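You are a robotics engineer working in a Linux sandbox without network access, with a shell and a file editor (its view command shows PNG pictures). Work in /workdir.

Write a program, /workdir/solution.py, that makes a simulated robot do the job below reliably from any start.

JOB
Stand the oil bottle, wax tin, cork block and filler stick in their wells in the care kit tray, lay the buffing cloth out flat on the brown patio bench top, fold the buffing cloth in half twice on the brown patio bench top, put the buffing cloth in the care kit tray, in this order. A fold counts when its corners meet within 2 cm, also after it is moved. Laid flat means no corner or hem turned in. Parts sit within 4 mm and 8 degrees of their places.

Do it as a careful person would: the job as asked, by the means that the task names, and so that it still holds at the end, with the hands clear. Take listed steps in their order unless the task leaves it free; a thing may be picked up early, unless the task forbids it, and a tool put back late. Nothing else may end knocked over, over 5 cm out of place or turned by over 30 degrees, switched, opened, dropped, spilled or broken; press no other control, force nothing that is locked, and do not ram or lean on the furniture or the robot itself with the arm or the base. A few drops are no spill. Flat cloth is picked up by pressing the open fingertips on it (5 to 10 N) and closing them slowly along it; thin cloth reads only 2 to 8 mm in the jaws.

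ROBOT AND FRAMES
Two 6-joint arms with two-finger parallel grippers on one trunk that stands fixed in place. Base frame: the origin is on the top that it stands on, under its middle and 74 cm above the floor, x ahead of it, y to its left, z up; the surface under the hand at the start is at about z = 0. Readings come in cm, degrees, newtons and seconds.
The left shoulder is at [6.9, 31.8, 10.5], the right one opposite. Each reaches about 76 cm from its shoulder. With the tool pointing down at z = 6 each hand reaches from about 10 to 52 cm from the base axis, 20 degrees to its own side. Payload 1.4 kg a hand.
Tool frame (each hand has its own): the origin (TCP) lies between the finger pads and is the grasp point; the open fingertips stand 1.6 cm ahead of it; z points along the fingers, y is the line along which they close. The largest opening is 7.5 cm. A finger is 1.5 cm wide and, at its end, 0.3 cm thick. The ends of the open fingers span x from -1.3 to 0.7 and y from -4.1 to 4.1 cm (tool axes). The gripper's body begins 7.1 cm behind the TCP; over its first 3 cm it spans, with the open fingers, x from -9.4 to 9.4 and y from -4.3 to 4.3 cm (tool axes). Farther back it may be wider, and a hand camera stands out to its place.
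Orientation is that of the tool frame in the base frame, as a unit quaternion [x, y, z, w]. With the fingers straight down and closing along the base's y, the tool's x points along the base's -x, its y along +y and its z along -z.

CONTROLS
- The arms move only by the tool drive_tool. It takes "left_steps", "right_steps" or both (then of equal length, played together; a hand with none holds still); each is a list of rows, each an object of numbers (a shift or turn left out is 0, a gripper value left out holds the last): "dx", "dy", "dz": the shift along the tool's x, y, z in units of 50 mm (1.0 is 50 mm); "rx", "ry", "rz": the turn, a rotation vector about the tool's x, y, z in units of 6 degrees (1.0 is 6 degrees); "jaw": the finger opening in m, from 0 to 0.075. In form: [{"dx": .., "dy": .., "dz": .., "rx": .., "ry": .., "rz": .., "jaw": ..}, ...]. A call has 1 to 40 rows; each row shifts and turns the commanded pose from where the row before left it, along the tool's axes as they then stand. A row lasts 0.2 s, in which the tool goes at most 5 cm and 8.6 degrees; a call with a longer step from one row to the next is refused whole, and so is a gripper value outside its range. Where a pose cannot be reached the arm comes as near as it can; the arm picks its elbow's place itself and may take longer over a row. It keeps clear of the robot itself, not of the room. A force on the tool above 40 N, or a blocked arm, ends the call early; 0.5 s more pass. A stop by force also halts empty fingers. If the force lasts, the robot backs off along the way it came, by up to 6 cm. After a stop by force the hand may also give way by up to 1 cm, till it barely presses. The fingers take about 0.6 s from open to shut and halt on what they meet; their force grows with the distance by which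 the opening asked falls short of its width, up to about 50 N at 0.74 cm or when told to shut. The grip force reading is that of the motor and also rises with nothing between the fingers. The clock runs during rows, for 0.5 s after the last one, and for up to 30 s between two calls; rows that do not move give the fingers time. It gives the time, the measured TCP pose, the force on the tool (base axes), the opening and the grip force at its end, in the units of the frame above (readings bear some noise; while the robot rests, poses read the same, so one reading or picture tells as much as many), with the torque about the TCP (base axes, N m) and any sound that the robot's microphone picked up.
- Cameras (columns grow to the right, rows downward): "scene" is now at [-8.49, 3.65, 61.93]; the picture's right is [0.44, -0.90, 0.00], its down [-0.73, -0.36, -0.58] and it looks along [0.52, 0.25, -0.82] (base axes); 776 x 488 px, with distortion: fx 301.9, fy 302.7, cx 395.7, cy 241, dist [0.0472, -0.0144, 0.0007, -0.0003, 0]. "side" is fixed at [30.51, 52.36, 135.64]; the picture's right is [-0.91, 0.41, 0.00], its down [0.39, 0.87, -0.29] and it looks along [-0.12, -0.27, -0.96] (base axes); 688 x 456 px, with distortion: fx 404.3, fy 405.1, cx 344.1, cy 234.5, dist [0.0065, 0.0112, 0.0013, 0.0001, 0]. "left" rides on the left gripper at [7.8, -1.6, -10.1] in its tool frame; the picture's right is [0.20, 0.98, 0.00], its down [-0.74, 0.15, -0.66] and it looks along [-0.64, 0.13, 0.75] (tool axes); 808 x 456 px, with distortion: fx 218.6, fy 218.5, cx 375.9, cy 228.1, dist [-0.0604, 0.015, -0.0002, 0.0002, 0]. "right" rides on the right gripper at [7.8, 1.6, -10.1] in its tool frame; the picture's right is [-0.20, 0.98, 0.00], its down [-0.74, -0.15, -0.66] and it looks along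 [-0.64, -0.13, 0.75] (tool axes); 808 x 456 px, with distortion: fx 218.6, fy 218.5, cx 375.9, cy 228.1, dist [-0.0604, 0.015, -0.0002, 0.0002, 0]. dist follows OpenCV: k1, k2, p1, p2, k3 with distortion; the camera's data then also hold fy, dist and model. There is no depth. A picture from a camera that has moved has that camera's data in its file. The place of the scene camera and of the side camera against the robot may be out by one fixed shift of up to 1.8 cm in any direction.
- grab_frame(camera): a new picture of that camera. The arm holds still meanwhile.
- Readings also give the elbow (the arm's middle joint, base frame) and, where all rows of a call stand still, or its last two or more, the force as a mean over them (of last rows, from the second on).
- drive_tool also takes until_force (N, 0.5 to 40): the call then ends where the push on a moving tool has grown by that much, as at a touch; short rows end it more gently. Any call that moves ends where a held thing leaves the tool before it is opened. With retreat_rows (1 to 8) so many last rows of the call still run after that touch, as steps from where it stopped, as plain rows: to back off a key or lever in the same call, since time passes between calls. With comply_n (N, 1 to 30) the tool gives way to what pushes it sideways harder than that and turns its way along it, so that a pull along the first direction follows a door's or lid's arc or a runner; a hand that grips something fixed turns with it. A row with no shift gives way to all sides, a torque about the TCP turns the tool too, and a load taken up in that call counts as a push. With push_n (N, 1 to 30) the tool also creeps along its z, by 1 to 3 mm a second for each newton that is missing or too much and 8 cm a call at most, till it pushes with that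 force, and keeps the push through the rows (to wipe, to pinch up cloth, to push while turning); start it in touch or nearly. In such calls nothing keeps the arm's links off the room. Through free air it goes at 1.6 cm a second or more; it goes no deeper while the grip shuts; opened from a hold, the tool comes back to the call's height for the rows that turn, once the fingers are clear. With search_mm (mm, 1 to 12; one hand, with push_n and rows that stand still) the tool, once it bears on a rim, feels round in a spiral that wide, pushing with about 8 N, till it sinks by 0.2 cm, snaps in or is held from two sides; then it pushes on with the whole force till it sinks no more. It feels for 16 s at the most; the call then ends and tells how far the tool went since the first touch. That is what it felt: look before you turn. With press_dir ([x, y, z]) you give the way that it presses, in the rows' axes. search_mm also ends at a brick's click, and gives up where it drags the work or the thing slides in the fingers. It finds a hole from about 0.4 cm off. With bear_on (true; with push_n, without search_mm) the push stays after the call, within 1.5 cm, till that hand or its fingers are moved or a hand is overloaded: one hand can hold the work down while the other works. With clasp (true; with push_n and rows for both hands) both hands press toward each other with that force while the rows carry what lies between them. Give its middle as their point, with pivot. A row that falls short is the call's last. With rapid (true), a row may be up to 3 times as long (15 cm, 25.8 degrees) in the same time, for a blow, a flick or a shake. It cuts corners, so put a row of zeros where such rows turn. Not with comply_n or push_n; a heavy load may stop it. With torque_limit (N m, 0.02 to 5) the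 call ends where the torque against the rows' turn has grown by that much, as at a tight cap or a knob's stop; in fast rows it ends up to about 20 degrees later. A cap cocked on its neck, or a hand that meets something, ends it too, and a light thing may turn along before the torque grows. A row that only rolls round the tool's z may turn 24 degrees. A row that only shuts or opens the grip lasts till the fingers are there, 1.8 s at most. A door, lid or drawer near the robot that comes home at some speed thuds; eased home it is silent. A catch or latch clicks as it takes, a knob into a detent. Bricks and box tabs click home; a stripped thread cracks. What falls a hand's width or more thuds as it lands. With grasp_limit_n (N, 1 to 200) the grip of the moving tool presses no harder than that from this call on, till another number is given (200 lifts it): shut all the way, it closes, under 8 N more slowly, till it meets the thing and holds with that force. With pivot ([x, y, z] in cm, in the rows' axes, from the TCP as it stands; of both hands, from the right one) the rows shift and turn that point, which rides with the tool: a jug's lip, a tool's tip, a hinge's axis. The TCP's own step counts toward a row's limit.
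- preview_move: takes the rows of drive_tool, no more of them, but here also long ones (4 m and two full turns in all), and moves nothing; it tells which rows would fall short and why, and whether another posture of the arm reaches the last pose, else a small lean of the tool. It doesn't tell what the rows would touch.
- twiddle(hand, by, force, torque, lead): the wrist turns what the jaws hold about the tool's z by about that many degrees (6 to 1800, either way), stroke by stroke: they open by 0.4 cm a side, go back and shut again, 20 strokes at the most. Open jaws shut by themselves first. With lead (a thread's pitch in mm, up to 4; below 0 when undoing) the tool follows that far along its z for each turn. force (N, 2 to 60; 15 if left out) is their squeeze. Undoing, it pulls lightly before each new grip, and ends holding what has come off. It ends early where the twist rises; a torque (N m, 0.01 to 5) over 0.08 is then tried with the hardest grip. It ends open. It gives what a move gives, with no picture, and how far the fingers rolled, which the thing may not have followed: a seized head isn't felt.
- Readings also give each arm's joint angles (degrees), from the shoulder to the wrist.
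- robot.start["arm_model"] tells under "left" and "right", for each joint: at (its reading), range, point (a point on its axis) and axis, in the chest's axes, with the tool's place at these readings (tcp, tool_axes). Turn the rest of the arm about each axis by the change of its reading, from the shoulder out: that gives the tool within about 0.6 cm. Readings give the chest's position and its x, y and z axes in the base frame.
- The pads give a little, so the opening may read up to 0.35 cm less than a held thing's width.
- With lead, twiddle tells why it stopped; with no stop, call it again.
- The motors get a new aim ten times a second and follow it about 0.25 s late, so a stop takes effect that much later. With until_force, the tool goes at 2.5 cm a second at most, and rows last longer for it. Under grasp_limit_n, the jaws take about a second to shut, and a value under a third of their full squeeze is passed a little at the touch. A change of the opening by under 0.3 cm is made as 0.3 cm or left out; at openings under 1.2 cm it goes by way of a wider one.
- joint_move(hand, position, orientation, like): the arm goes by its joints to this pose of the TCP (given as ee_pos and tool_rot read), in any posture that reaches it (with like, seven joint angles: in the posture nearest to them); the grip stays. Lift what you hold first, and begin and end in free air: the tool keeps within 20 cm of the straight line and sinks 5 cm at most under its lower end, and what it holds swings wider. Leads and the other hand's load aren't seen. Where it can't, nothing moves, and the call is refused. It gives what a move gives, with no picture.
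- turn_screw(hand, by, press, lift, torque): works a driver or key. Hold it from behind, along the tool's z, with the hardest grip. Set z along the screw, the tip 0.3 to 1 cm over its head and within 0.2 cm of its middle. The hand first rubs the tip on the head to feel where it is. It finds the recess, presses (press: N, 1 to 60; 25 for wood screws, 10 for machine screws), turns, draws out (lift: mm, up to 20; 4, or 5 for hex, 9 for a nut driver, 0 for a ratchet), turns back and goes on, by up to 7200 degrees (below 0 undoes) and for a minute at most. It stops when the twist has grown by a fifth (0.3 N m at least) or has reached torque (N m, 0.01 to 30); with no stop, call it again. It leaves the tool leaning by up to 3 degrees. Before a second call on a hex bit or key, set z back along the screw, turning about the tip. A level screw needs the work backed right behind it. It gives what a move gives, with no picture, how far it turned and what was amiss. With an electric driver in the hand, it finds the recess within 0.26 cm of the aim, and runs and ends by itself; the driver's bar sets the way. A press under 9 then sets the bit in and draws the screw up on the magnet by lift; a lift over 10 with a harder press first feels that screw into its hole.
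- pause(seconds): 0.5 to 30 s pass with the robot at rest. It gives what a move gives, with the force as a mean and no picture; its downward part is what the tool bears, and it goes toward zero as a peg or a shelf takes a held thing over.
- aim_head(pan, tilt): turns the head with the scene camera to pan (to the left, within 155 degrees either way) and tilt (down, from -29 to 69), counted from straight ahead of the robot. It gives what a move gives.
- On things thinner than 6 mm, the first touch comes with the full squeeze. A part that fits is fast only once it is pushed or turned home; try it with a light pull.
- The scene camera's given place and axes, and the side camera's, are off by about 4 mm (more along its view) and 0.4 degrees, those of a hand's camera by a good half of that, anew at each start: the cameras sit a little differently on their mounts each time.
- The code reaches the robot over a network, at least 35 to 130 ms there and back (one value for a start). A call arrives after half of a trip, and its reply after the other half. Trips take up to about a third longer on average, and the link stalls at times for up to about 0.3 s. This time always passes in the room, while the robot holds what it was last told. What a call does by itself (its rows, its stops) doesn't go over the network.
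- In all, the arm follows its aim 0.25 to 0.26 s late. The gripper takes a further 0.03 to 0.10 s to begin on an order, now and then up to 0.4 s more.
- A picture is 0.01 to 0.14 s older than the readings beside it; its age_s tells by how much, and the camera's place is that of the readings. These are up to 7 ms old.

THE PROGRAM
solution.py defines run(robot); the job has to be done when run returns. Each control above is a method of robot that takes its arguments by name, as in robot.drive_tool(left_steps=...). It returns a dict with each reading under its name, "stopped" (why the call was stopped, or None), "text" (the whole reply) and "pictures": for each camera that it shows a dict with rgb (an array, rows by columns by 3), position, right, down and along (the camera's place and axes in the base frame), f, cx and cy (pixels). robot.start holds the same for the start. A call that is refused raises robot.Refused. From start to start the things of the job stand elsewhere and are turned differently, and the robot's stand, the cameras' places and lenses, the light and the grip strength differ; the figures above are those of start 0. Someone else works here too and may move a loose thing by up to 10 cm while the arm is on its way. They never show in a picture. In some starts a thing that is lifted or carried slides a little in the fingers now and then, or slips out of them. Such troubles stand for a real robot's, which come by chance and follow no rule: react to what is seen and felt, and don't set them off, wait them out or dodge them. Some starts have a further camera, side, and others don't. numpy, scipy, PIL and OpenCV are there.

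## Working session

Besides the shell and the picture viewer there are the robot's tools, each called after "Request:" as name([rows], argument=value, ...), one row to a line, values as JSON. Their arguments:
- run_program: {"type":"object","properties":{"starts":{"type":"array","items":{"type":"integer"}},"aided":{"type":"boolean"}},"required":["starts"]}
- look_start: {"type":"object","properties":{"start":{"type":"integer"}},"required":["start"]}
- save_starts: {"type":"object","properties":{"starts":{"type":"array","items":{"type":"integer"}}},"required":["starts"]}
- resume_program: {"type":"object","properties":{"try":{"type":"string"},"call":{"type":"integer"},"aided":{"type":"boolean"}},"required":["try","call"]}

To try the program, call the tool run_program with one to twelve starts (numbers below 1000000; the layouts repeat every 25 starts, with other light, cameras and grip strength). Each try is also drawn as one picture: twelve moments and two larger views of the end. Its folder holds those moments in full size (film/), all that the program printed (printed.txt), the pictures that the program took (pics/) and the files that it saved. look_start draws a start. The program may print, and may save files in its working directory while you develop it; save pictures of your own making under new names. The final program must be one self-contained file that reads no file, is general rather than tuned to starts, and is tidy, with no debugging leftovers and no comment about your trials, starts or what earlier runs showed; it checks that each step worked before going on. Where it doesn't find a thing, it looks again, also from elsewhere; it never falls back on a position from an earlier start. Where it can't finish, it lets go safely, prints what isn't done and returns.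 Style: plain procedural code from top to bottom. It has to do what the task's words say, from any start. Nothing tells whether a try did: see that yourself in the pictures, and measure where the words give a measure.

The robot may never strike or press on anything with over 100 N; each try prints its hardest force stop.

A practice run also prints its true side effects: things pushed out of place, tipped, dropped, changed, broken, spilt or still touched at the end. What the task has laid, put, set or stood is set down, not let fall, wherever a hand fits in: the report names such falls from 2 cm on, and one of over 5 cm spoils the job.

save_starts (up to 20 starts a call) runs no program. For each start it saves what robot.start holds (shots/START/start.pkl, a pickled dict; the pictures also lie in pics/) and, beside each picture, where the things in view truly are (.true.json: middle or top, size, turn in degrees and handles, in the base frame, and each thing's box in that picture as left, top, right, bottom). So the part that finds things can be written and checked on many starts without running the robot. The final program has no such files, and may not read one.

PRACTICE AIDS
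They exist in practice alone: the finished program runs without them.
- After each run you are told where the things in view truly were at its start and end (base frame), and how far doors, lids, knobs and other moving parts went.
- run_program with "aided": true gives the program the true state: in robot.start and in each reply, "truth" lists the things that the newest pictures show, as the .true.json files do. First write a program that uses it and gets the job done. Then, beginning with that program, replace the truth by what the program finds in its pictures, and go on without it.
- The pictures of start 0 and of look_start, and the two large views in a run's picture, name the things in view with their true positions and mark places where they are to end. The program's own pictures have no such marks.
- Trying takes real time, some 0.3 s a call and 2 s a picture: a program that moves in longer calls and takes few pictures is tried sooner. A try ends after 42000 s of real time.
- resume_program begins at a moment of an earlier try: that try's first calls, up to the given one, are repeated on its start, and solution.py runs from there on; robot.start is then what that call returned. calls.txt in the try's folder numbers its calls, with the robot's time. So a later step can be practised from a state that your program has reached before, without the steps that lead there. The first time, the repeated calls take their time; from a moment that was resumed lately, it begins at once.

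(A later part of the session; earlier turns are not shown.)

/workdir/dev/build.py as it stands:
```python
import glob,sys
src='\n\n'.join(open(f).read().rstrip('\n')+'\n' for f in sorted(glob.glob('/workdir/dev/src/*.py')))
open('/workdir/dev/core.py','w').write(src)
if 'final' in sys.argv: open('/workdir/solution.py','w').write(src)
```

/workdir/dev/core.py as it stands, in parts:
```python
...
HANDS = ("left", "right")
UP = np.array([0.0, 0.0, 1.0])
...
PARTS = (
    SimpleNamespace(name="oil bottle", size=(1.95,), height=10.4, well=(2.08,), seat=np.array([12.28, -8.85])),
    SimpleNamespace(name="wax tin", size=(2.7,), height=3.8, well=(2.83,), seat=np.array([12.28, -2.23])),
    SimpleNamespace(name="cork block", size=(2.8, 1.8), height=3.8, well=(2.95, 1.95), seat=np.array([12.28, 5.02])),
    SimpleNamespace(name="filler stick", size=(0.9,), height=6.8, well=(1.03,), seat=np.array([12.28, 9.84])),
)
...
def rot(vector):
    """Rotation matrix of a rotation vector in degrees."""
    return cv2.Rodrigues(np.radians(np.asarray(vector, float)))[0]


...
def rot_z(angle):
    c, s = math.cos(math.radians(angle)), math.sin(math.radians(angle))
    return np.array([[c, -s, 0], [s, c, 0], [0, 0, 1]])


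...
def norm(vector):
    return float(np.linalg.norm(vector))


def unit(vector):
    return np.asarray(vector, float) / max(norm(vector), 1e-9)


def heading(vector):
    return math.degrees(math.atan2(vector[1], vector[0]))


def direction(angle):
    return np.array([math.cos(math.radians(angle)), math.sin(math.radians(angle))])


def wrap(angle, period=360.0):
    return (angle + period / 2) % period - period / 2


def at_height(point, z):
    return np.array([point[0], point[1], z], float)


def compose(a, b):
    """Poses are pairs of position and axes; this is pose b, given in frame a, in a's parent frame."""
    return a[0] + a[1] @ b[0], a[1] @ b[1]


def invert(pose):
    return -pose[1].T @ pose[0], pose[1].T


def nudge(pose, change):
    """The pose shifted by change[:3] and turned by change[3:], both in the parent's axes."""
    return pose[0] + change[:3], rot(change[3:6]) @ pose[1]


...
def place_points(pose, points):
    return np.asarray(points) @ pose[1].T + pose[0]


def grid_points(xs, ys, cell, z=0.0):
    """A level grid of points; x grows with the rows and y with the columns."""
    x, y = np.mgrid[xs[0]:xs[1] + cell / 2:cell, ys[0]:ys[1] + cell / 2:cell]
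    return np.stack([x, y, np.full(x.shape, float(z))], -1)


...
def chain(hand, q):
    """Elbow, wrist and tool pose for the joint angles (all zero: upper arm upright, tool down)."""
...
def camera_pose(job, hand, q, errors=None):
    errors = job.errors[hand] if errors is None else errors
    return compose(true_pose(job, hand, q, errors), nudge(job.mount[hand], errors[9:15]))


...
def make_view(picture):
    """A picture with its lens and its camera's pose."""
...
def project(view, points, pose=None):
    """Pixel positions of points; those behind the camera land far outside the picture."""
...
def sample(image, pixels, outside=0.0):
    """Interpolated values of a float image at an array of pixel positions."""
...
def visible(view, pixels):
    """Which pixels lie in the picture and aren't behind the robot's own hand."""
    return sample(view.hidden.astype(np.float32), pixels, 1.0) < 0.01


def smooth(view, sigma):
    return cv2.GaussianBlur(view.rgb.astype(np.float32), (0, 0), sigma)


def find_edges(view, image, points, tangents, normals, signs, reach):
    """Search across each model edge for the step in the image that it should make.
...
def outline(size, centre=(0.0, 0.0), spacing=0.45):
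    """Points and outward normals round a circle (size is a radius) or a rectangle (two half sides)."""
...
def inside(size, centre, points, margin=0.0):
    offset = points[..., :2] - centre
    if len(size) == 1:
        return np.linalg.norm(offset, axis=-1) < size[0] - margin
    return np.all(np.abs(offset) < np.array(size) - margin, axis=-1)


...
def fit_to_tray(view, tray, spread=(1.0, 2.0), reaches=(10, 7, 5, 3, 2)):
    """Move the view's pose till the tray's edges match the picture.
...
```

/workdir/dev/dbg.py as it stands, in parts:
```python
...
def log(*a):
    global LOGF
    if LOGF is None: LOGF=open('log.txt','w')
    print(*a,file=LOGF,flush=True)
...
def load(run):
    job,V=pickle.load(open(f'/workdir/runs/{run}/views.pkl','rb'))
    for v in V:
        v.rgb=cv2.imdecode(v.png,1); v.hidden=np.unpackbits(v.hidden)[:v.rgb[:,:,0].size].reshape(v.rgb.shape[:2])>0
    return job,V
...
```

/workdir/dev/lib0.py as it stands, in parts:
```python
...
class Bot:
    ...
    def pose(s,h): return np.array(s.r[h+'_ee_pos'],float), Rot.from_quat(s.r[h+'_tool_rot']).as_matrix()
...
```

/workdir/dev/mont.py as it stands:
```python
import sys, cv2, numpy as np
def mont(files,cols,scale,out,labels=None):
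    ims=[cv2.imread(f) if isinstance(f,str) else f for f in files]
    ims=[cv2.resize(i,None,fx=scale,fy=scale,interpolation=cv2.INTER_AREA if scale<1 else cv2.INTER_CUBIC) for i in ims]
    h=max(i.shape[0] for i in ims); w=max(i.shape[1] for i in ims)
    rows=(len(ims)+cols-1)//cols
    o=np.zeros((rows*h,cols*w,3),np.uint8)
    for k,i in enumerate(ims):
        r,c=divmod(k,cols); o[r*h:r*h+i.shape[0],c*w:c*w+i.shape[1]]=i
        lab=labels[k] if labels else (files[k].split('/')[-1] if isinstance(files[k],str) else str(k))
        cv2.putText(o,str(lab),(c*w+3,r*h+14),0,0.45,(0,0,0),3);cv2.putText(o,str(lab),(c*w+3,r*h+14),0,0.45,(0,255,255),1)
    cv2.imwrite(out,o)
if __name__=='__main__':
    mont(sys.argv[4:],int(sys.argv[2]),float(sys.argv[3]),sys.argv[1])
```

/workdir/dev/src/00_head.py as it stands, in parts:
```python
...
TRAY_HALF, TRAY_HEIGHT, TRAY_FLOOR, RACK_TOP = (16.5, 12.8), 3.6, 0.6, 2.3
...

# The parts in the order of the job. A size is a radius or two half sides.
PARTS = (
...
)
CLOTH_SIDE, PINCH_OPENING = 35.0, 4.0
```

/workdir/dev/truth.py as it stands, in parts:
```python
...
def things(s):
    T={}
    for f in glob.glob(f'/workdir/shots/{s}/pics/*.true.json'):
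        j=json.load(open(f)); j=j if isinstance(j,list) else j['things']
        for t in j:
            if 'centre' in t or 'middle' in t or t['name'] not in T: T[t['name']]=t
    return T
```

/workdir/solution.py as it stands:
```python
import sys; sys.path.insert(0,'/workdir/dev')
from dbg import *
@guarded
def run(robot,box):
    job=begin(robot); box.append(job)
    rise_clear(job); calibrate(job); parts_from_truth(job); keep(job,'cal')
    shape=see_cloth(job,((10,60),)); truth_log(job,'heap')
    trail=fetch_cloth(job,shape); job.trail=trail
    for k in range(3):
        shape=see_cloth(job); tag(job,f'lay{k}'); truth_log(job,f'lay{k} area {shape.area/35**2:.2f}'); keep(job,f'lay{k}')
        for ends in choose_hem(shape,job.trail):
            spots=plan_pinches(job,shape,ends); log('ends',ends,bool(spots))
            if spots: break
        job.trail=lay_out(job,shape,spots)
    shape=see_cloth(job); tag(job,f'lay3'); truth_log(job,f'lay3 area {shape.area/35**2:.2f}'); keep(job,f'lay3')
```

View /workdir/dev/m1.png

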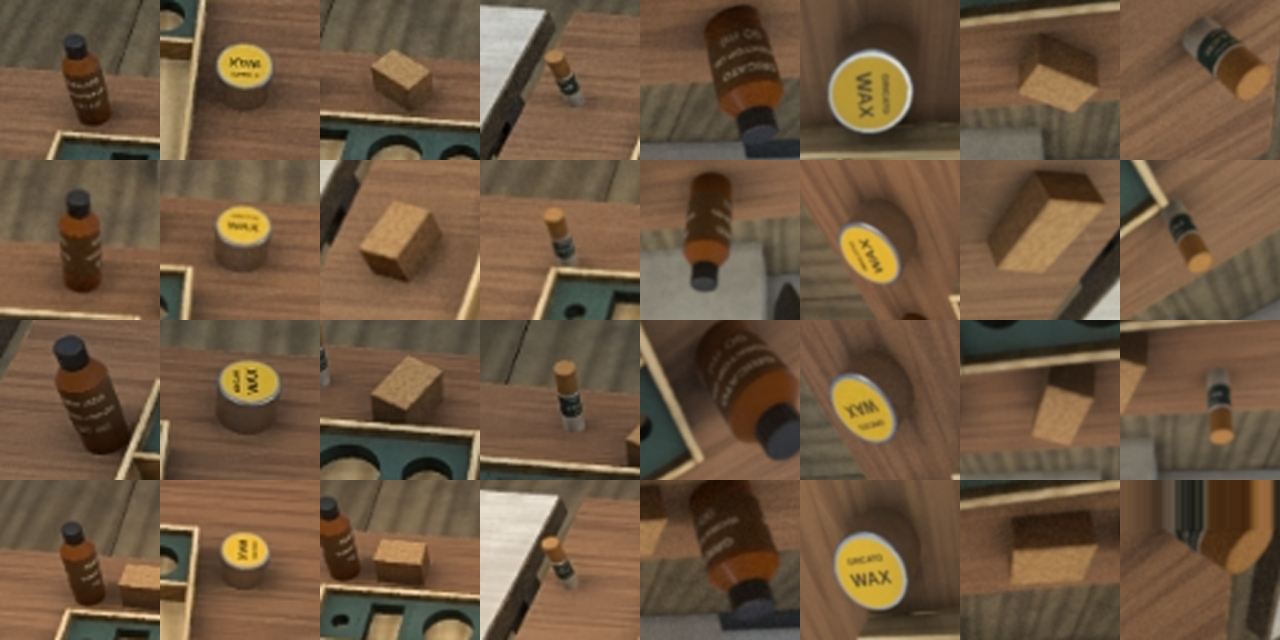

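```bash
cd /workdir; cat dev/truth.py; cat > dev/t22.py <<'E'
import sys; sys.path.insert(0,'/workdir/dev')
from dbg import *
from truth import things
for s in range(25):
    T=things(s); T={k:v for k,v in T.items()}
    tr=[t for k,t in T.items() if k=='care kit tray']
    out=f'{s:2d} '+str(tr[0].get('centre') or tr[0].get('top'))[:14]
    for part in PARTS:
        t=[t for k,t in T.items() if k.endswith(part.name)]
        if not t: out+=' | ---'; continue
        c=np.array(t[0]['centre'][:2]); out+=f" | {c[0]:.0f},{c[1]:.0f} L{norm(c-(6,30)):.0f} R{norm(c-(6,-30)):.0f}"+(f" y{t[0]['yaw']:.0f}" if 'cork' in part.name else '')
    print(out)
E
python3 dev/t22.py
```

```text
import json,glob,numpy as np
def things(s):
    T={}
    for f in glob.glob(f'/workdir/shots/{s}/pics/*.true.json'):
        j=json.load(open(f)); j=j if isinstance(j,list) else j['things']
        for t in j:
            if 'centre' in t or 'middle' in t or t['name'] not in T: T[t['name']]=t
    return T
 0 [28.6, 17.0, 0 | 53,30 L47 R76 | 45,-5 L53 R47 | 55,11 L52 R64 y-75 | 42,35 L36 R74
 1 [32.5, 17.0, 1 | 59,11 L56 R67 | 55,-4 L60 R55 | 46,35 L41 R76 y-96 | 58,31 L52 R80
 2 [28.6, 17.0, 0 | 55,28 L49 R76 | 38,-0 L44 R44 | 56,16 L52 R68 y-34 | 48,40 L43 R81
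 3 [32.5, 22.0, 1 | 56,35 L50 R81 | 55,17 L50 R68 | 44,-9 L54 R43 y10 | 52,8 L51 R59
 4 [32.5, 17.0, 1 | 46,-10 L57 R45 | 54,26 L48 R74 | 54,38 L48 R83 y-82 | 37,40 L33 R77
 5 [32.5, 17.0, 1 | 50,35 L44 R78 | 40,-10 L53 R39 | 54,0 L57 R57 y137 | 59,23 L54 R75
 6 [27.5, 12.0, 1 | 34,32 L28 R68 | 50,12 L48 R61 | 42,-12 L55 R40 y112 | 49,25 L43 R70
 7 [28.6, 17.0, 0 | 53,28 L47 R75 | 52,-6 L58 R52 | 53,14 L50 R65 y-157 | 45,38 L40 R78
 8 [27.5, 12.0, 1 | 43,29 L37 R70 | 42,-14 L57 R40 | 51,6 L51 R57 y99 | 49,18 L45 R65
 9 [32.5, 17.0, 1 | 54,25 L49 R74 | 55,18 L50 R69 | 44,-8 L53 R44 y152 | 59,31 L53 R81
10 [32.5, 17.0, 1 | 50,36 L45 R79 | 56,-2 L59 R58 | 56,16 L52 R68 y-67 | 43,-7 L52 R43
11 [32.5, 12.0, 1 | 55,28 L49 R76 | 56,6 L56 R62 | 54,16 L50 R67 y-52 | 42,-15 L58 R39
12 [27.5, 12.0, 1 | 54,3 L55 R59 | 46,-12 L58 R44 | 49,12 L47 R60 y-15 | 40,-10 L53 R39
13 [32.5, 17.0, 1 | 55,21 L50 R70 | 57,2 L58 R60 | 48,-9 L57 R47 y57 | 43,36 L37 R76
14 [28.6, 17.0, 0 | 55,39 L50 R85 | 50,-12 L61 R48 | 54,29 L48 R76 y158 | 54,22 L49 R71
15 [32.5, 17.0, 1 | 53,18 L49 R67 | 60,30 L54 R80 | 55,-10 L63 R53 y130 | 47,-7 L55 R47
16 [32.5, 17.0, 1 | 57,10 L54 R65 | 54,-0 L57 R57 | 39,38 L34 R75 y78 | 52,30 L47 R76
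17 [32.5, 17.0, 1 | 53,7 L52 R60 | 49,-10 L59 R48 | 55,35 L49 R81 y-23 | 55,13 L52 R65
18 [32.5, 22.0, 1 | 47,42 L42 R82 | 56,-4 L60 R56 | 55,19 L50 R70 y88 | 54,26 L48 R74
19 [32.5, 17.0, 1 | 45,34 L39 R75 | 54,-2 L58 R56 | 54,11 L51 R63 y-116 | 57,20 L52 R71
20 [32.5, 22.0, 1 | 55,27 L49 R75 | 55,18 L50 R68 | 48,-3 L54 R50 y-108 | 48,38 L43 R81
21 [32.5, 17.0, 1 | 52,38 L47 R83 | 58,8 L57 R65 | 56,18 L52 R69 y177 | 44,41 L40 R80
22 [32.5, 17.0, 1 | 54,18 L49 R67 | 47,-4 L53 R48 | 54,30 L48 R77 y-54 | 49,-14 L62 R46
23 [28.6, 17.0, 0 | 56,27 L50 R76 | 47,-12 L59 R45 | 56,3 L57 R60 y-117 | 54,32 L48 R78
24 [28.6, 17.0, 0 | 55,29 L49 R77 | 46,-1 L50 R49 | 55,22 L49 R71 y-2 | 47,42 L43 R82
```

```bash
cd /workdir; cat > dev/t23.py <<'E'
import sys; sys.path.insert(0,'/workdir/dev')
from dbg import *
from mont import mont
ims=[];lab=[]
PROF={'oil bottle':[(0,1.95),(7.2,1.95),(8.5,1.0),(8.8,1.15),(10.4,1.15)],'wax tin':[(0,2.7),(3.8,2.7),(3.8,2.4)],'filler stick':[(0,.9),(1.5,.9),(4.3,.9),(6.8,.9)]}
for name in PROF:
  C=[]
  for run in ('027_start2','027_start16','027_start19','027_start24'):
    job,V=load(run); part=[p for p in PARTS if p.name==name][0]
    p=job.places[name][0]
    for w in V[1:11]:
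        if w.cam not in HANDS: continue
        w.pose=camera_pose(job,w.cam,w.q); w0=w.pose
        if not visible(w,project(w,np.array([p,p+UP*part.height,p+UP*(part.height+2)]))).all(): continue
        C.append((norm(w.pose[0]-p),run,w,p,job))
  C.sort(key=lambda c:c[0])
  for d,run,w,p,job in C[:4]:
    t=w.truth['care kit tray']; tray=(at_height(t['centre'],0),np.eye(3)); fit_to_tray(w,tray)
    u=project(w,p+UP*part.height/2); S=int(218/d*part.height*1.5+ (30 if part.height<5 else 0)); k=300/S
    im=cv2.resize(cv2.getRectSubPix(w.rgb[:,:,::-1].copy(),(S,S),(float(u[0]),float(u[1]))),(300,300),interpolation=cv2.INTER_CUBIC)
    for z,r in PROF[name]:
        xy,_=outline((r,),p[:2],.3); q=(project(w,np.c_[xy,np.full(len(xy),z)])-u)*k+149.5
        for a in q: cv2.circle(im,tuple(a.round().astype(int)),1,(0,255,0),-1)
    ims.append(im); lab.append(f'{d:.0f}')
mont(ims,4,1,'/workdir/dev/m1.png',lab)
E
python3 dev/t23.py
```

```text
(no output)
```

View /workdir/dev/m1.png

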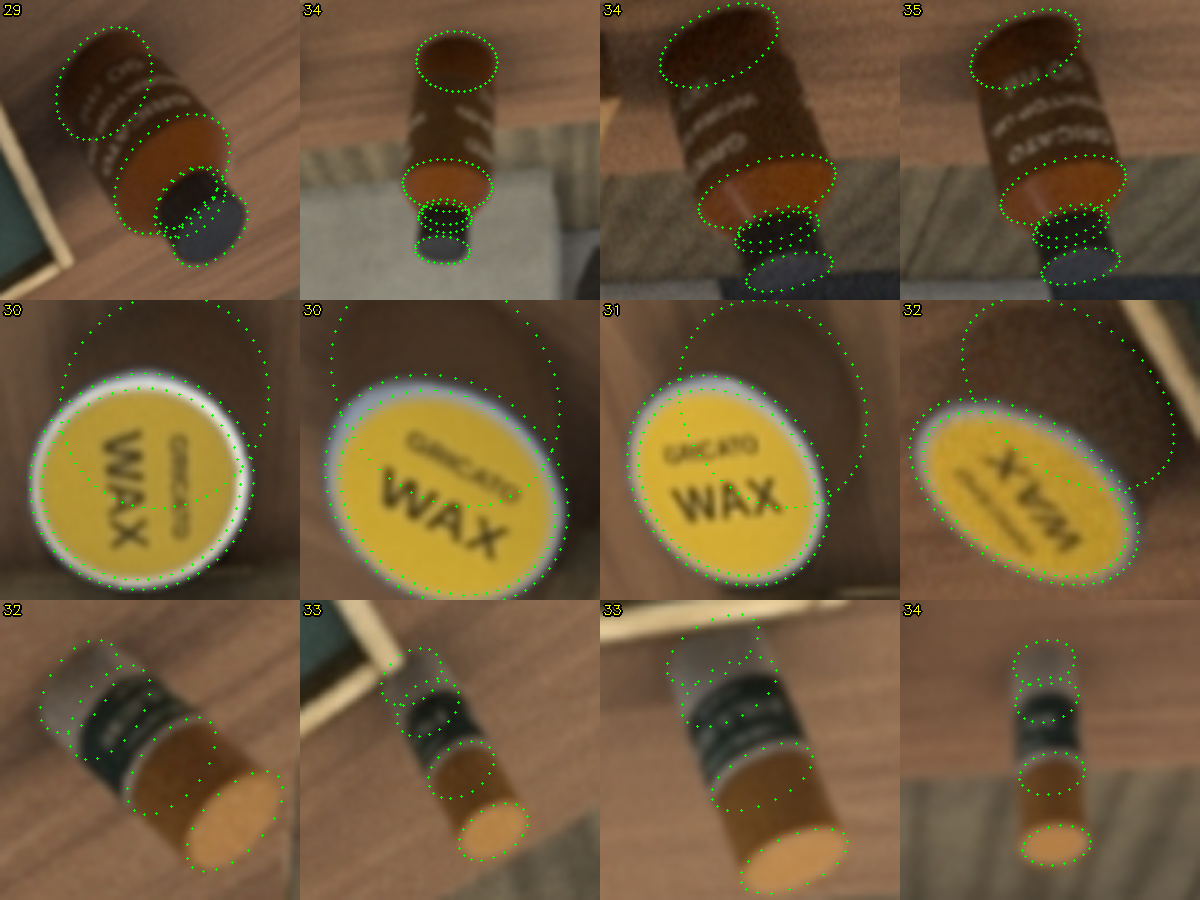

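```bash
cd /workdir; python3 - <<'E'
p='dev/src/00_head.py'; s=open(p).read()
i=s.index('# The parts in the order'); j=s.index('CLOTH_SIDE, PINCH')
s=s[:i]+'''# Colours against the bench's, as logarithms: brightness when lit from above, red over green, green over blue.
AMBER, BLACK, TIN, YELLOW = (-0.5, 0.4, 0.5), (-0.6, -0.4, -0.4), (0.0, 0.0, 0.0), (0.5, -0.2, 0.9)
CORK, GREY, GREEN, ORANGE = (0.3, 0.0, 0.3), (0.3, -0.2, -0.2), (-0.4, -0.5, -0.2), (0.3, 0.1, 0.4)
LABEL = (-0.3, 0.1, 0.2)
# The parts in the order of the job. A size is a radius or two half sides; grip is how far above the foot
# the fingers end. A profile runs from the foot to the top's middle: share of the size, height, colour from there on.
PARTS = (
    SimpleNamespace(name="oil bottle", size=(1.95,), height=10.4, grip=4.0, well=(2.08,), seat=np.array([12.28, -8.85]),
                    profile=((1, 0, LABEL), (1, 7.25, AMBER), (0.59, 8.55, BLACK), (0.59, 10.4, BLACK), (0, 10.4, None))),
    SimpleNamespace(name="wax tin", size=(2.7,), height=3.8, grip=2.05, well=(2.83,), seat=np.array([12.28, -2.23]),
                    profile=((1, 0, TIN), (1, 3.8, None), (0.89, 3.8, YELLOW), (0, 3.8, None))),
    SimpleNamespace(name="cork block", size=(2.8, 1.8), height=3.8, grip=2.05, well=(2.95, 1.95), seat=np.array([12.28, 5.02]),
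                    profile=((1, 0, CORK), (1, 3.8, CORK), (0, 3.8, None))),
    SimpleNamespace(name="filler stick", size=(0.9,), height=6.8, grip=4.3, well=(1.03,), seat=np.array([12.28, 9.84]),
                    profile=((1, 0, GREY), (1, 2.0, GREEN), (1, 4.35, ORANGE), (1, 6.8, ORANGE), (0, 6.8, None))),
)
'''+s[j:]
open(p,'w').write(s)
E
cat > dev/src/60_part_sight.py <<'E'
# --------------------------------------------------------------------------- seeing the parts


def band_normals(part, band, normals):
    """The normals of one band of a part's profile, for the normals of its outline."""
    (share, z, _), (next_share, next_z, _) = part.profile[band:band + 2]
    out, up = unit((next_z - z, (share - next_share) * part.size[-1]))
    return np.c_[normals * out, np.full(len(normals), up)]


def part_surface(part):
    """Points on a part's coloured bands, with their normals and the bands' numbers."""
    ring, normals = outline(part.size, spacing=1.0)
    patches = []
    for band, ((share, z, colour), (next_share, next_z, _)) in enumerate(zip(part.profile, part.profile[1:])):
        for t in (0.2, 0.5, 0.8) * (colour is not None):
            points = np.c_[ring * (share + t * (next_share - share)), np.full(len(ring), z + t * (next_z - z))]
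            patches.append((points, band_normals(part, band, normals), np.full(len(ring), band)))
    return [np.concatenate(column) for column in zip(*patches)]


def part_edges(part, eye):
    """Points and tangents of the edges of a part that show to an eye in its own frame."""
    ring, normals = outline(part.size, spacing=0.3)
    points, tangents, below = [], [], np.tile(-UP, (len(ring), 1))
    for band, ((share, z, _), (next_share, next_z, _)) in enumerate(zip(part.profile, part.profile[1:])):
        level, above = np.c_[ring * share, np.full(len(ring), z)], band_normals(part, band, normals)
        sight = (eye - level) / norm(eye)
        shows = np.maximum((sight * below).sum(1), (sight * above).sum(1)) > 0.15
        points.append(level[shows])
        tangents.append(np.c_[-normals[:, 1], normals[:, 0], np.zeros(len(ring))][shows])
        below = above
        if next_share != share:
            continue
        if len(part.size) == 2:
            sides = [signs * part.size for signs in np.array([(1, 1), (1, -1), (-1, 1), (-1, -1)])
                     if np.any(signs * eye[:2] > np.add(part.size, 1))]
        else:
            angle = math.degrees(math.acos(min(1.0, share * part.size[0] / norm(eye[:2]))))
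            sides = [share * part.size[0] * direction(heading(eye) + way * angle) for way in (1, -1) if angle > 40]
        for side in sides:
            points.append(np.array([at_height(side, height) for height in np.arange(z + 0.3, next_z - 0.2, 0.3)]))
            tangents.append(np.tile(UP, (len(points[-1]), 1)))
    return np.concatenate(points), np.concatenate(tangents)


def log_colours(view, sigma):
    """Brightness, red over green and green over blue, as logarithms."""
    r, g, b = cv2.split(np.log(smooth(view, sigma) + 10))
    return cv2.merge([(r + 2 * g + b) / 4, r - g, g - b])


def bench_colours(job, view):
    """The picture's colours against those of the bare bench in it."""
    image = log_colours(view, 0.7)
    ground = grid_points((16, 54), (-45, 38), 1.5).reshape(-1, 3)
    pixels = project(view, ground[~inside(np.add(TRAY_HALF, 3), (0, 0), place_points(invert(job.tray), ground))])
    colours = sample(image, pixels[visible(view, pixels)])
    return image - np.median(colours, axis=0)
E
python3 dev/build.py
cat > dev/data.py <<'E'
"""test pictures with true poses: yields (job, view, {name:pose})"""
import sys; sys.path.insert(0,'/workdir/dev')
from dbg import *
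from truth import things
def true_places(T):
    P={}
    for part in PARTS:
        for n,t in T.items():
            if n.endswith(part.name): P[part.name]=(at_height(t['centre'],t['foot_top_z'][0]),rot_z(t['yaw']))
    return P
def tray_of(T):
    t=T['care kit tray']
    return (at_height(t['centre'],0),np.eye(3)) if 'centre' in t and t['centre'][2]>1 else (at_height(np.add((t.get('centre') or t['top'])[:2],(3.9,0)),0),np.eye(3))
def shots():
    for s in range(25):
        st=pickle.load(open(f'/workdir/shots/{s}/start.pkl','rb')); T=things(s)
        v=make_view(st['pictures']['scene']); v.cam='scene'; job=SimpleNamespace(tray=tray_of(T),places={})
        if fit_to_tray(v,job.tray,(1.5,1.),(10,7,5,3,2)): yield f's{s}',job,v,true_places(T)
def runs(names,cams):
    for run in names:
        job,V=load(run); P=true_places(V[0].truth); job.tray=tray_of(V[0].truth); job.places={}
        for k,v in enumerate(V[:11]):
            if v.cam in cams:
                if v.cam in HANDS: v.pose=camera_pose(job,v.cam,v.q)
                if fit_to_tray(v,job.tray,(1.5,1.),(10,7,5,3,2)): yield f'{run}:{k}',job,v,P
R27=('027_start2','027_start16','027_start19','027_start24')
E
cat > dev/t24.py <<'E'
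from data import *
import itertools,collections
for title,src in (('scene',itertools.chain(shots(),runs(R27,['scene']))),('hand',runs(R27,HANDS))):
  D=collections.defaultdict(list)
  for name,job,v,P in src:
    im=bench_colours(job,v)
    for part in PARTS:
        if part.name not in P: continue
        pts,nr,band=part_surface(part); W=place_points(P[part.name],pts); N=nr@P[part.name][1].T
        s=v.pose[0]-W; s/=np.linalg.norm(s,axis=1)[:,None]; ok=((s*N).sum(1)>0.3)&visible(v,project(v,W))
        c=sample(im,project(v,W))
        for b in set(band):
            m=ok&(band==b)
            if m.sum()>3: D[part.name,b].append(np.r_[np.median(c[m],0),c[m].std(0)])
  print(title)
  for k in sorted(D):
    a=np.array(D[k]); m=np.median(a,0); print(k,len(a),m[:3],'between',1.48*np.median(abs(a-m),0)[:3],'within',m[3:])
E
cd dev; python3 t24.py
```

```text
scene
('cork block', np.int64(0)) 29 [-0.49  0.02  0.11] between [0.16 0.02 0.03] within [0.33 0.05 0.08]
('cork block', np.int64(1)) 29 [ 0.27 -0.03  0.11] between [0.04 0.01 0.  ] within [0.22 0.03 0.04]
('filler stick', np.int64(0)) 29 [-0.2  -0.12 -0.1 ] between [0.14 0.02 0.02] within [0.09 0.03 0.03]
('filler stick', np.int64(1)) 29 [-0.63 -0.21 -0.07] between [0.09 0.03 0.02] within [0.15 0.07 0.04]
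('filler stick', np.int64(2)) 29 [-0.43  0.09  0.23] between [0.14 0.02 0.04] within [0.12 0.05 0.1 ]
('filler stick', np.int64(3)) 29 [0.2  0.02 0.17] between [0.05 0.01 0.03] within [0.05 0.02 0.03]
('oil bottle', np.int64(0)) 29 [-0.83  0.08  0.19] between [0.11 0.02 0.04] within [0.25 0.1  0.12]
('oil bottle', np.int64(1)) 29 [-0.49  0.24  0.38] between [0.06 0.03 0.1 ] within [0.1  0.06 0.15]
('oil bottle', np.int64(2)) 29 [-0.89 -0.05 -0.04] between [0.08 0.04 0.04] within [0.2  0.13 0.15]
('oil bottle', np.int64(3)) 29 [-0.49 -0.25 -0.26] between [0.06 0.01 0.02] within [0.07 0.03 0.05]
('wax tin', np.int64(0)) 29 [-0.48 -0.    0.02] between [0.05 0.01 0.01] within [0.07 0.02 0.03]
('wax tin', np.int64(2)) 29 [ 0.31 -0.07  0.7 ] between [0.04 0.01 0.02] within [0.15 0.02 0.12]
hand
('cork block', np.int64(0)) 32 [-0.46  0.03  0.1 ] between [0.13 0.04 0.02] within [0.31 0.04 0.06]
('cork block', np.int64(1)) 32 [ 0.26 -0.03  0.11] between [0.07 0.01 0.02] within [0.18 0.03 0.05]
('filler stick', np.int64(0)) 33 [-0.1  -0.13 -0.12] between [0.08 0.02 0.03] within [0.1  0.03 0.03]
('filler stick', np.int64(1)) 34 [-0.54 -0.25 -0.13] between [0.12 0.04 0.03] within [0.17 0.07 0.04]
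('filler stick', np.int64(2)) 33 [-0.38  0.07  0.18] between [0.15 0.05 0.08] within [0.11 0.04 0.09]
('filler stick', np.int64(3)) 32 [ 0.22 -0.01  0.08] between [0.06 0.06 0.16] within [0.08 0.03 0.05]
('oil bottle', np.int64(0)) 35 [-0.83  0.09  0.18] between [0.2  0.04 0.08] within [0.27 0.11 0.14]
('oil bottle', np.int64(1)) 32 [-0.41  0.21  0.21] between [0.12 0.06 0.17] within [0.12 0.07 0.16]
('oil bottle', np.int64(2)) 31 [-0.83 -0.16 -0.16] between [0.12 0.04 0.08] within [0.21 0.13 0.11]
('oil bottle', np.int64(3)) 25 [-0.39 -0.28 -0.31] between [0.13 0.04 0.07] within [0.07 0.02 0.02]
('wax tin', np.int64(0)) 34 [-0.48 -0.01 -0.  ] between [0.08 0.02 0.02] within [0.08 0.02 0.03]
('wax tin', np.int64(2)) 35 [ 0.32 -0.07  0.72] between [0.05 0.   0.04] within [0.13 0.01 0.1 ]
```

```bash
cd /workdir/dev; python3 - <<'E'
from data import *
print(things(3)['cork block'])
E
sed -i "s/P\[part.name\]=(at_height(t\['centre'\],t\['foot_top_z'\]\[0\]),rot_z(t\['yaw'\]))/P[part.name]=(at_height(t['centre'],t['foot_top_z'][0]),rot_z(t['yaw']+90))/" data.py; python3 t24.py | grep cork
```

```text
{'name': 'cork block', 'centre': [43.9, -9.1, 1.9], 'size': [3.6, 5.6, 3.8], 'yaw': 10.0, 'tilt': 0, 'foot_top_z': [0.0, 3.8], 'box': [-150, -29, -51, 55]}
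('cork block', np.int64(0)) 29 [-0.66  0.06  0.16] between [0.18 0.03 0.04] within [0.12 0.02 0.05]
('cork block', np.int64(1)) 29 [ 0.27 -0.03  0.11] between [0.03 0.   0.01] within [0.02 0.01 0.02]
('cork block', np.int64(0)) 33 [-0.55  0.04  0.13] between [0.2  0.04 0.04] within [0.2  0.04 0.04]
('cork block', np.int64(1)) 32 [ 0.26 -0.03  0.11] between [0.06 0.01 0.02] within [0.03 0.01 0.02]
```

```bash
cd /workdir; python3 - <<'E'
p='dev/src/00_head.py'; s=open(p).read()
i=s.index('AMBER, BLACK'); j=s.index('# The parts in the order')
s=s[:i]+'''AMBER, BROWN, BLACK = (-0.1, 0.2, 0.3), (-0.1, 0.02, 0.13), (-0.35, -0.25, -0.25)
STEEL, YELLOW, CORK = (0.27, -0.07, -0.06), (0.31, -0.07, 0.7), (0.25, -0.03, 0.11)
GREY, GREEN, ORANGE = (0.5, -0.19, -0.17), (0.1, -0.3, -0.16), (0.24, 0.02, 0.16)
SHADE = np.array([-0.75, 0.07, 0.06])
'''+s[j:]
s=s.replace('LABEL','BROWN').replace('(1, 0, TIN)','(1, 0, STEEL)')
open(p,'w').write(s)
p='dev/dbg.py'; s=open(p).read()
s=s.replace("rot_z(t['yaw']))","rot_z(t['yaw']+90))")
open(p,'w').write(s)
p='dev/src/60_part_sight.py'; s=open(p).read()
s=s.replace("""with their normals and the bands' numbers.""","""with their normals, bands and colours.""")
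s=s.replace("np.full(len(ring), band)))","np.full(len(ring), band), [colour] * len(ring)))")
s+='''

def in_sight(job, view, points):
    """Which points show in a picture, hidden neither by the hand nor by the tray."""
    eye = view.pose[0]
    at_rim = eye + (points - eye) * ((TRAY_HEIGHT - eye[2]) / np.minimum(points[..., 2:] - eye[2], -1e-3))
    behind_tray = (points[..., 2] < TRAY_HEIGHT) & inside(TRAY_HALF, (0, 0), place_points(invert(job.tray), at_rim))
    return visible(view, project(view, points)) & ~behind_tray


def likeness(job, view, image, part, origins, axes, stride):
    """How much more the picture looks like the part than like the bench (-1 to 1), with the part at each origin."""
    points, normals, bands, colours = (column[::stride] for column in part_surface(part))
    points, normals = points @ axes.T + origins[:, None], normals @ axes.T
    sight = view.pose[0] - points
    shows = ((sight * normals).sum(-1) > 0.25 * np.linalg.norm(sight, axis=-1)) & in_sight(job, view, points)
    shade = 1 - np.maximum(normals[:, 2:], 0)
    spread = (0.14, 0.06, 0.08) + shade * (0.14, 0.02, 0.02) + np.abs(colours) * (0, 0.15, 0.25)
    seen = sample(image, project(view, points))
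    match = np.exp(-0.5 * (((seen - colours - shade * SHADE) / spread) ** 2).sum(-1))
    match -= np.exp(-0.5 * ((seen / (0.14, 0.05, 0.06)) ** 2).sum(-1))
    return np.mean([(match * shows)[:, bands == band].sum(1) / (shows[:, bands == band].sum(1) + 0.5)
                    for band in set(bands)], axis=0)


def fit_part(job, view, part, pose, frame, spread, reaches):
    """Move a part's pose till its edges match the picture; gives it with the share of edges that agree.

    spread tells how far it may shift along and turn about each axis of the frame.
    """
    image, local, change = 60 * log_colours(view, 0.7), compose(invert(frame), pose), np.zeros(6)

    def moved(x):
        return compose(frame, nudge((np.zeros(3), np.eye(3)), x)) if local is None else compose(
            frame, compose((x[:3], rot(x[3:])), local))

    for reach in reaches:
        pose = moved(change)
        points, tangents = part_edges(part, place_points(invert(pose), view.pose[0]))
        world, tangents = place_points(pose, points), tangents @ pose[1].T
        shows = in_sight(job, view, world)
        found, pixels, across = find_edges(view, image, world, tangents, np.cross(tangents, view.pose[0] - world), shows, reach)
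        if len(found) < 12:
            return pose, 0.0

        def misfit(x):
            return np.r_[((project(view, place_points(moved(x), points[found])) - pixels) * across).sum(1), x / spread]

        fit = least_squares(misfit, change, loss="cauchy", f_scale=reach / 4, max_nfev=12)
        change = fit.x
    return moved(change), np.count_nonzero(np.abs(fit.fun[:-6]) < 0.8) / shows.sum()


def spot_part(job, view, part, xs=(12, 66), ys=(-55, 56)):
    """The pose of a part that stands within these bounds in a picture, or None."""
    image, guesses = bench_colours(job, view), []
    ground = grid_points(xs, ys, 0.6).reshape(-1, 3)
    ground = ground[~inside(TRAY_HALF, (0, 0), place_points(invert(job.tray), ground))]
    for yaw in range(0, 180, 12 if len(part.size) == 2 else 180):
        near = ground[np.argsort(-likeness(job, view, image, part, ground, rot_z(yaw), 7))[:60]]
        near = (near[:, None] + grid_points((-0.2, 0.2), (-0.2, 0.2), 0.2).reshape(-1, 3)).reshape(-1, 3)
        scores = likeness(job, view, image, part, near, rot_z(yaw), 1)
        guesses.append((scores.max(), (near[scores.argmax()], rot_z(yaw))))
    score, pose = max(guesses, key=lambda guess: guess[0])
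    pixels_per_cm = view.focal[0] / norm(pose[0] - view.pose[0])
    pose, agreement = fit_part(job, view, part, pose, pose, np.array([0.5, 0.5, 0.03, 0.1, 0.1, 10]),
                               np.maximum(2, np.array([0.5, 0.3, 0.15]) * pixels_per_cm))
    job.last = score, agreement
    return pose
'''
s=s.replace("""        return compose(frame, nudge((np.zeros(3), np.eye(3)), x)) if local is None else compose(
            frame, compose((x[:3], rot(x[3:])), local))""","""        return compose(frame, compose((x[:3], rot(x[3:])), local))""")
open(p,'w').write(s)
E
python3 dev/build.py; cat > dev/t25.py <<'E'
from data import *
import itertools,collections
for title,src in (('scene',itertools.chain(shots(),runs(R27,['scene']))),('hand',runs(R27[:2],HANDS))):
  D=collections.defaultdict(list); t=time.time(); n=0
  for name,job,v,P in src:
    for part in PARTS:
        if part.name not in P: continue
        p=P[part.name]; vis=visible(v,project(v,p[0]+UP*np.array([[0],[part.height]]))).all()
        g=spot_part(job,v,part); n+=1; e=g[0]-p[0]; a=wrap(heading(g[1][:,0])-heading(p[1][:,0]),180) if len(part.size)==2 else 0
        if norm(e)>.5 or abs(a)>5: print(' bad',name,part.name,'vis',vis,e,round(a),np.array(job.last))
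        else: D[part.name].append(np.r_[e[:2],a,job.last])
  print(title,(time.time()-t)/n)
  for k in D: a=np.array(D[k]); print(k,len(a),'mean',a.mean(0),'sd',a.std(0),'min',a.min(0)[3:])
E
cd dev; python3 t25.py
```

```text
 bad s1 cork block vis True [ 18.11 -23.24   0.  ] 1 [0.34 0.51]
 bad s1 filler stick vis True [ 6.59 -0.98 -0.  ] 0 [0.3  0.52]
 bad s3 oil bottle vis True [-4.05  4.27  0.  ] 0 [0.33 0.38]
 bad s4 cork block vis True [ 0.2  -0.77  0.  ] 4 [0.56 0.48]
 bad s8 oil bottle vis True [ 6.68 11.78 -0.  ] 0 [0.3 0.4]
 bad s8 cork block vis True [ 0.55 -0.02 -0.51] -1 [0.72 0.94]
 bad s9 filler stick vis True [5.41 3.91 0.  ] 0 [0.32 0.44]
 bad s10 oil bottle vis True [ 1.59  2.72 -0.  ] 0 [0.28 0.46]
 bad s11 oil bottle vis True [-6.92 12.43 -0.  ] 0 [0.33 0.32]
 bad s15 wax tin vis True [ 0.11 -1.38  0.  ] 0 [0.36 0.36]
 bad s16 filler stick vis True [10.53  4.51  0.  ] 0 [0.34 0.49]
 bad s19 oil bottle vis True [-0.66  1.27 -0.  ] 0 [0.29 0.39]
 bad s22 cork block vis True [ -2.13 -12.42   0.  ] 3 [0.34 0.42]
scene 0.5105879738413054
oil bottle 24 mean [0.   0.01 0.   0.43 0.79] sd [0.09 0.07 0.   0.05 0.09] min [0.31 0.43]
wax tin 28 mean [-0.04  0.01  0.    0.74  0.73] sd [0.08 0.06 0.   0.05 0.04] min [0.58 0.64]
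cork block 25 mean [-0.08 -0.01 -0.13  0.77  0.87] sd [0.05 0.04 1.53 0.07 0.05] min [0.61 0.73]
filler stick 26 mean [0.1  0.03 0.   0.65 0.85] sd [0.06 0.07 0.   0.05 0.05] min [0.48 0.7 ]
 bad 027_start2:1 oil bottle vis False [ 3.68  0.43 -0.  ] 0 [0.21 0.81]
 bad 027_start2:2 oil bottle vis True [ 0.6   0.29 -0.3 ] 0 [0.47 0.68]
 bad 027_start2:2 wax tin vis False [0.91 0.28 0.  ] 0 [0.62 0.24]
 bad 027_start2:3 oil bottle vis True [ 0.9  -0.06 -0.55] 0 [0.43 0.8 ]
 bad 027_start2:4 oil bottle vis False [-1.91 16.66 -0.  ] 0 [0.16 0.29]
 bad 027_start2:4 wax tin vis True [ 1.06 -0.38 -1.44] 0 [0.67 0.73]
 bad 027_start2:4 cork block vis False [-17.47 -15.67  -0.  ] -50 [0.25 0.44]
 bad 027_start2:5 oil bottle vis False [ -3.29 -11.42   0.  ] 0 [0.22 0.27]
 bad 027_start2:6 oil bottle vis True [ 0.59  0.57 -0.31] 0 [0.38 0.81]
 bad 027_start2:6 filler stick vis False [14.76  1.34  0.  ] 0 [0.33 0.39]
 bad 027_start2:7 oil bottle vis False [1.5 1.  0. ] 0 [0.15 0.  ]
 bad 027_start2:7 cork block vis False [-2.3  0.1  0. ] 40 [0.42 0.  ]
 bad 027_start2:8 oil bottle vis True [-1.38 -0.85 -0.  ] 0 [0.3 0.7]
 bad 027_start2:8 cork block vis False [ 3.48 15.67 -0.  ] -8 [0.29 0.48]
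 bad 027_start2:9 oil bottle vis True [ 0.48  0.79 -0.32] 0 [0.43 0.8 ]
 bad 027_start2:9 filler stick vis True [16.04 -3.31  0.  ] 0 [0.38 0.38]
 bad 027_start2:10 oil bottle vis True [ 0.54  1.17 -0.44] 0 [0.43 0.77]
 bad 027_start2:10 filler stick vis True [17.08 -8.65  0.  ] 0 [0.37 0.48]
 bad 027_start16:1 oil bottle vis True [ 1.88 -0.57 -1.01] 0 [0.48 0.79]
 bad 027_start16:1 cork block vis True [ 0.33  0.26 -0.4 ] -1 [0.8  0.77]
 bad 027_start16:2 oil bottle vis True [ 0.9  -0.25 -0.61] 0 [0.46 0.77]
 bad 027_start16:2 cork block vis False [ 23.25 -29.04   0.  ] -5 [0.19 0.47]
 bad 027_start16:3 oil bottle vis True [ 1.15 -0.85 -0.82] 0 [0.48 0.85]
 bad 027_start16:3 wax tin vis False [-9.28 30.22  0.  ] 0 [0.27 0.11]
 bad 027_start16:3 cork block vis False [ 23.09 -31.54   0.  ] -24 [0.24 0.57]
 bad 027_start16:4 oil bottle vis True [ 1.45  0.14 -0.84] 0 [0.51 0.67]
 bad 027_start16:4 filler stick vis False [ 8.56 16.47 -0.  ] 0 [0.34 0.25]
 bad 027_start16:5 oil bottle vis True [ 1.13 -0.26 -0.49] 0 [0.45 0.8 ]
 bad 027_start16:5 wax tin vis True [-0.5   0.15 -0.  ] 0 [0.71 0.76]
 bad 027_start16:5 cork block vis True [ 0.42  0.34 -0.38] -2 [0.78 0.79]
 bad 027_start16:7 oil bottle vis False [-1.57 -0.66 -0.  ] 0 [0.36 0.58]
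 bad 027_start16:7 cork block vis True [-0.17 -0.24  0.  ] -5 [0.5  0.69]
 bad 027_start16:8 oil bottle vis False [-18.96  25.23   0.  ] 0 [0.05 0.45]
 bad 027_start16:8 cork block vis False [ 1.2   0.81 -0.  ] 86 [0.68 0.66]
 bad 027_start16:9 cork block vis False [-0.03  0.32 -0.  ] -59 [0.62 0.46]
 bad 027_start16:10 oil bottle vis True [ 0.47  0.55 -0.29] 0 [0.45 0.79]
 bad 027_start16:10 cork block vis True [1.15 0.05 0.  ] -85 [0.48 0.57]
hand 0.48207793235778806
wax tin 16 mean [0.07 0.06 0.   0.73 0.73] sd [0.12 0.07 0.   0.06 0.08] min [0.6  0.57]
cork block 9 mean [-0.08 -0.01 -0.49  0.74  0.84] sd [0.1  0.13 1.21 0.12 0.1 ] min [0.48 0.67]
filler stick 16 mean [0.09 0.06 0.   0.53 0.75] sd [0.1  0.08 0.   0.13 0.06] min [0.35 0.59]
oil bottle 2 mean [0.28 0.13 0.   0.32 0.83] sd [0.   0.1  0.   0.11 0.07] min [0.21 0.76]
```

```bash
cd /workdir; python3 - <<'E'
p='dev/src/60_part_sight.py'; s=open(p).read()
s=s.replace("""            return np.r_[((project(view, place_points(moved(x), points[found])) - pixels) * across).sum(1), x / spread]

        fit = least_squares(misfit, change, loss="cauchy", f_scale=reach / 4, max_nfev=12)
        change = fit.x
    return moved(change), np.count_nonzero(np.abs(fit.fun[:-6]) < 0.8) / shows.sum()
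""","""            off = ((project(view, place_points(moved(x), points[found])) - pixels) * across).sum(1)
            return np.r_[off / np.hypot(1, 2 * off / reach), x / spread]

        fit = least_squares(misfit, change, max_nfev=12)
        change = fit.x
    return moved(change), np.count_nonzero(np.abs(fit.fun[:-6]) < 0.6) / shows.sum()
""")
open(p,'w').write(s)
E
python3 dev/build.py; cat > dev/t26.py <<'E'
from data import *
from mont import mont
B={'s1':['cork block','filler stick'],'s3':['oil bottle'],'s4':['cork block'],'s8':['oil bottle'],'s9':['filler stick'],'s10':['oil bottle'],'s11':['oil bottle'],'s15':['wax tin'],'s16':['filler stick'],'s19':['oil bottle'],'s22':['cork block']}
ims=[];lab=[]
for name,job,v,P in shots():
    for n in B.get(name,[]):
        u=project(v,P[n][0]+2*UP); ims.append(cv2.resize(cv2.getRectSubPix(v.rgb[:,:,::-1].copy(),(70,70),(float(u[0]),float(u[1]))),(180,180),interpolation=cv2.INTER_CUBIC)); lab.append(name+n[:6])
mont(ims,6,1,'/workdir/dev/m1.png',lab)
# residuals by edge for the bottle at the true pose
import collections
for part in PARTS:
  D=collections.defaultdict(list)
  for name,job,v,P in runs(R27,HANDS):
    pose=P[part.name]; im=60*log_colours(v,.7)
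    pts,tg=part_edges(part,place_points(invert(pose),v.pose[0])); W=place_points(pose,pts); T=tg@pose[1].T; sh=in_sight(job,v,W)
    if sh.mean()<.9: continue
    N=np.cross(T,v.pose[0]-W); N/=np.linalg.norm(N,axis=1)[:,None]
    f,px,ac=find_edges(v,im,W,T,N,sh,3)
    out=np.c_[pts[f,:2],0*f]@pose[1].T; sgn=np.sign(((project(v,W[f]+.01*out)-project(v,W[f]))*ac).sum(1))
    off=((px-project(v,W[f]))*ac).sum(1)*sgn/np.abs(((project(v,W[f]+.01*N[f])-project(v,W[f]))*ac).sum(1)*100)
    near=((v.pose[0]-W[f])*out).sum(1)>0
    for k,o in enumerate(off): D[('side',int(pts[f[k],2]>8)) if tg[f[k],2] else ('ring',round(pts[f[k],2],2),round(np.hypot(*pts[f[k],:2]),1) if len(part.size)==1 else 0,bool(near[k]))].append(o)
  print(part.name); 
  for k in sorted(D): print('  ',[float(x) if not isinstance(x,str) else x for x in k],len(D[k]),np.percentile(D[k],[25,50,75]))
E
cd dev; python3 t26.py
```

```text
oil bottle
   ['ring', 0.0, 1.9, 1.0] 5 [-0.28 -0.24 -0.21]
   ['ring', 0.0, 2.0, 1.0] 269 [-0.29 -0.23 -0.18]
   ['ring', 7.25, 1.9, 0.0] 1 [-0.1 -0.1 -0.1]
   ['ring', 7.25, 1.9, 1.0] 4 [0.01 0.24 0.49]
   ['ring', 7.25, 2.0, 0.0] 24 [-0.13 -0.06 -0.03]
   ['ring', 7.25, 2.0, 1.0] 324 [-0.11 -0.04  0.13]
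   ['ring', 8.55, 1.2, 0.0] 20 [-0.1  -0.06 -0.01]
   ['ring', 8.55, 1.2, 1.0] 352 [-0.3  -0.25 -0.22]
   ['ring', 10.4, 1.2, 0.0] 343 [-0.14 -0.08 -0.02]
   ['ring', 10.4, 1.2, 1.0] 352 [-0.    0.09  0.17]
   ['side', 0.0] 816 [-0.17 -0.11 -0.03]
   ['side', 1.0] 179 [-0.22 -0.14 -0.07]
wax tin
   ['ring', 0.0, 2.7, 1.0] 525 [-0.17 -0.14 -0.09]
   ['ring', 3.8, 2.4, 0.0] 738 [-0.07 -0.    0.09]
   ['ring', 3.8, 2.4, 1.0] 655 [-0.13 -0.09  0.11]
   ['ring', 3.8, 2.7, 0.0] 738 [-0.19 -0.1  -0.03]
   ['ring', 3.8, 2.7, 1.0] 653 [-0.09  0.01  0.09]
   ['side', 0.0] 489 [-0.2  -0.11 -0.05]
cork block
   ['ring', 0.0, 0.0, 0.0] 40 [-0.19 -0.11 -0.08]
   ['ring', 0.0, 0.0, 1.0] 357 [-0.15 -0.1  -0.01]
   ['ring', 3.8, 0.0, 0.0] 550 [-0.07 -0.03  0.03]
   ['ring', 3.8, 0.0, 1.0] 496 [0.05 0.11 0.15]
   ['side', 0.0] 511 [-0.08 -0.03  0.03]
filler stick
   ['ring', 0.0, 0.9, 1.0] 192 [-0.12 -0.07 -0.  ]
   ['ring', 2.0, 0.9, 1.0] 204 [-0.14 -0.1  -0.06]
   ['ring', 4.35, 0.9, 1.0] 204 [-0.27 -0.19  0.16]
   ['ring', 6.8, 0.9, 0.0] 230 [-0.17 -0.05  0.01]
   ['ring', 6.8, 0.9, 1.0] 225 [-0.    0.07  0.14]
   ['side', 0.0] 985 [-0.15 -0.06  0.01]
```

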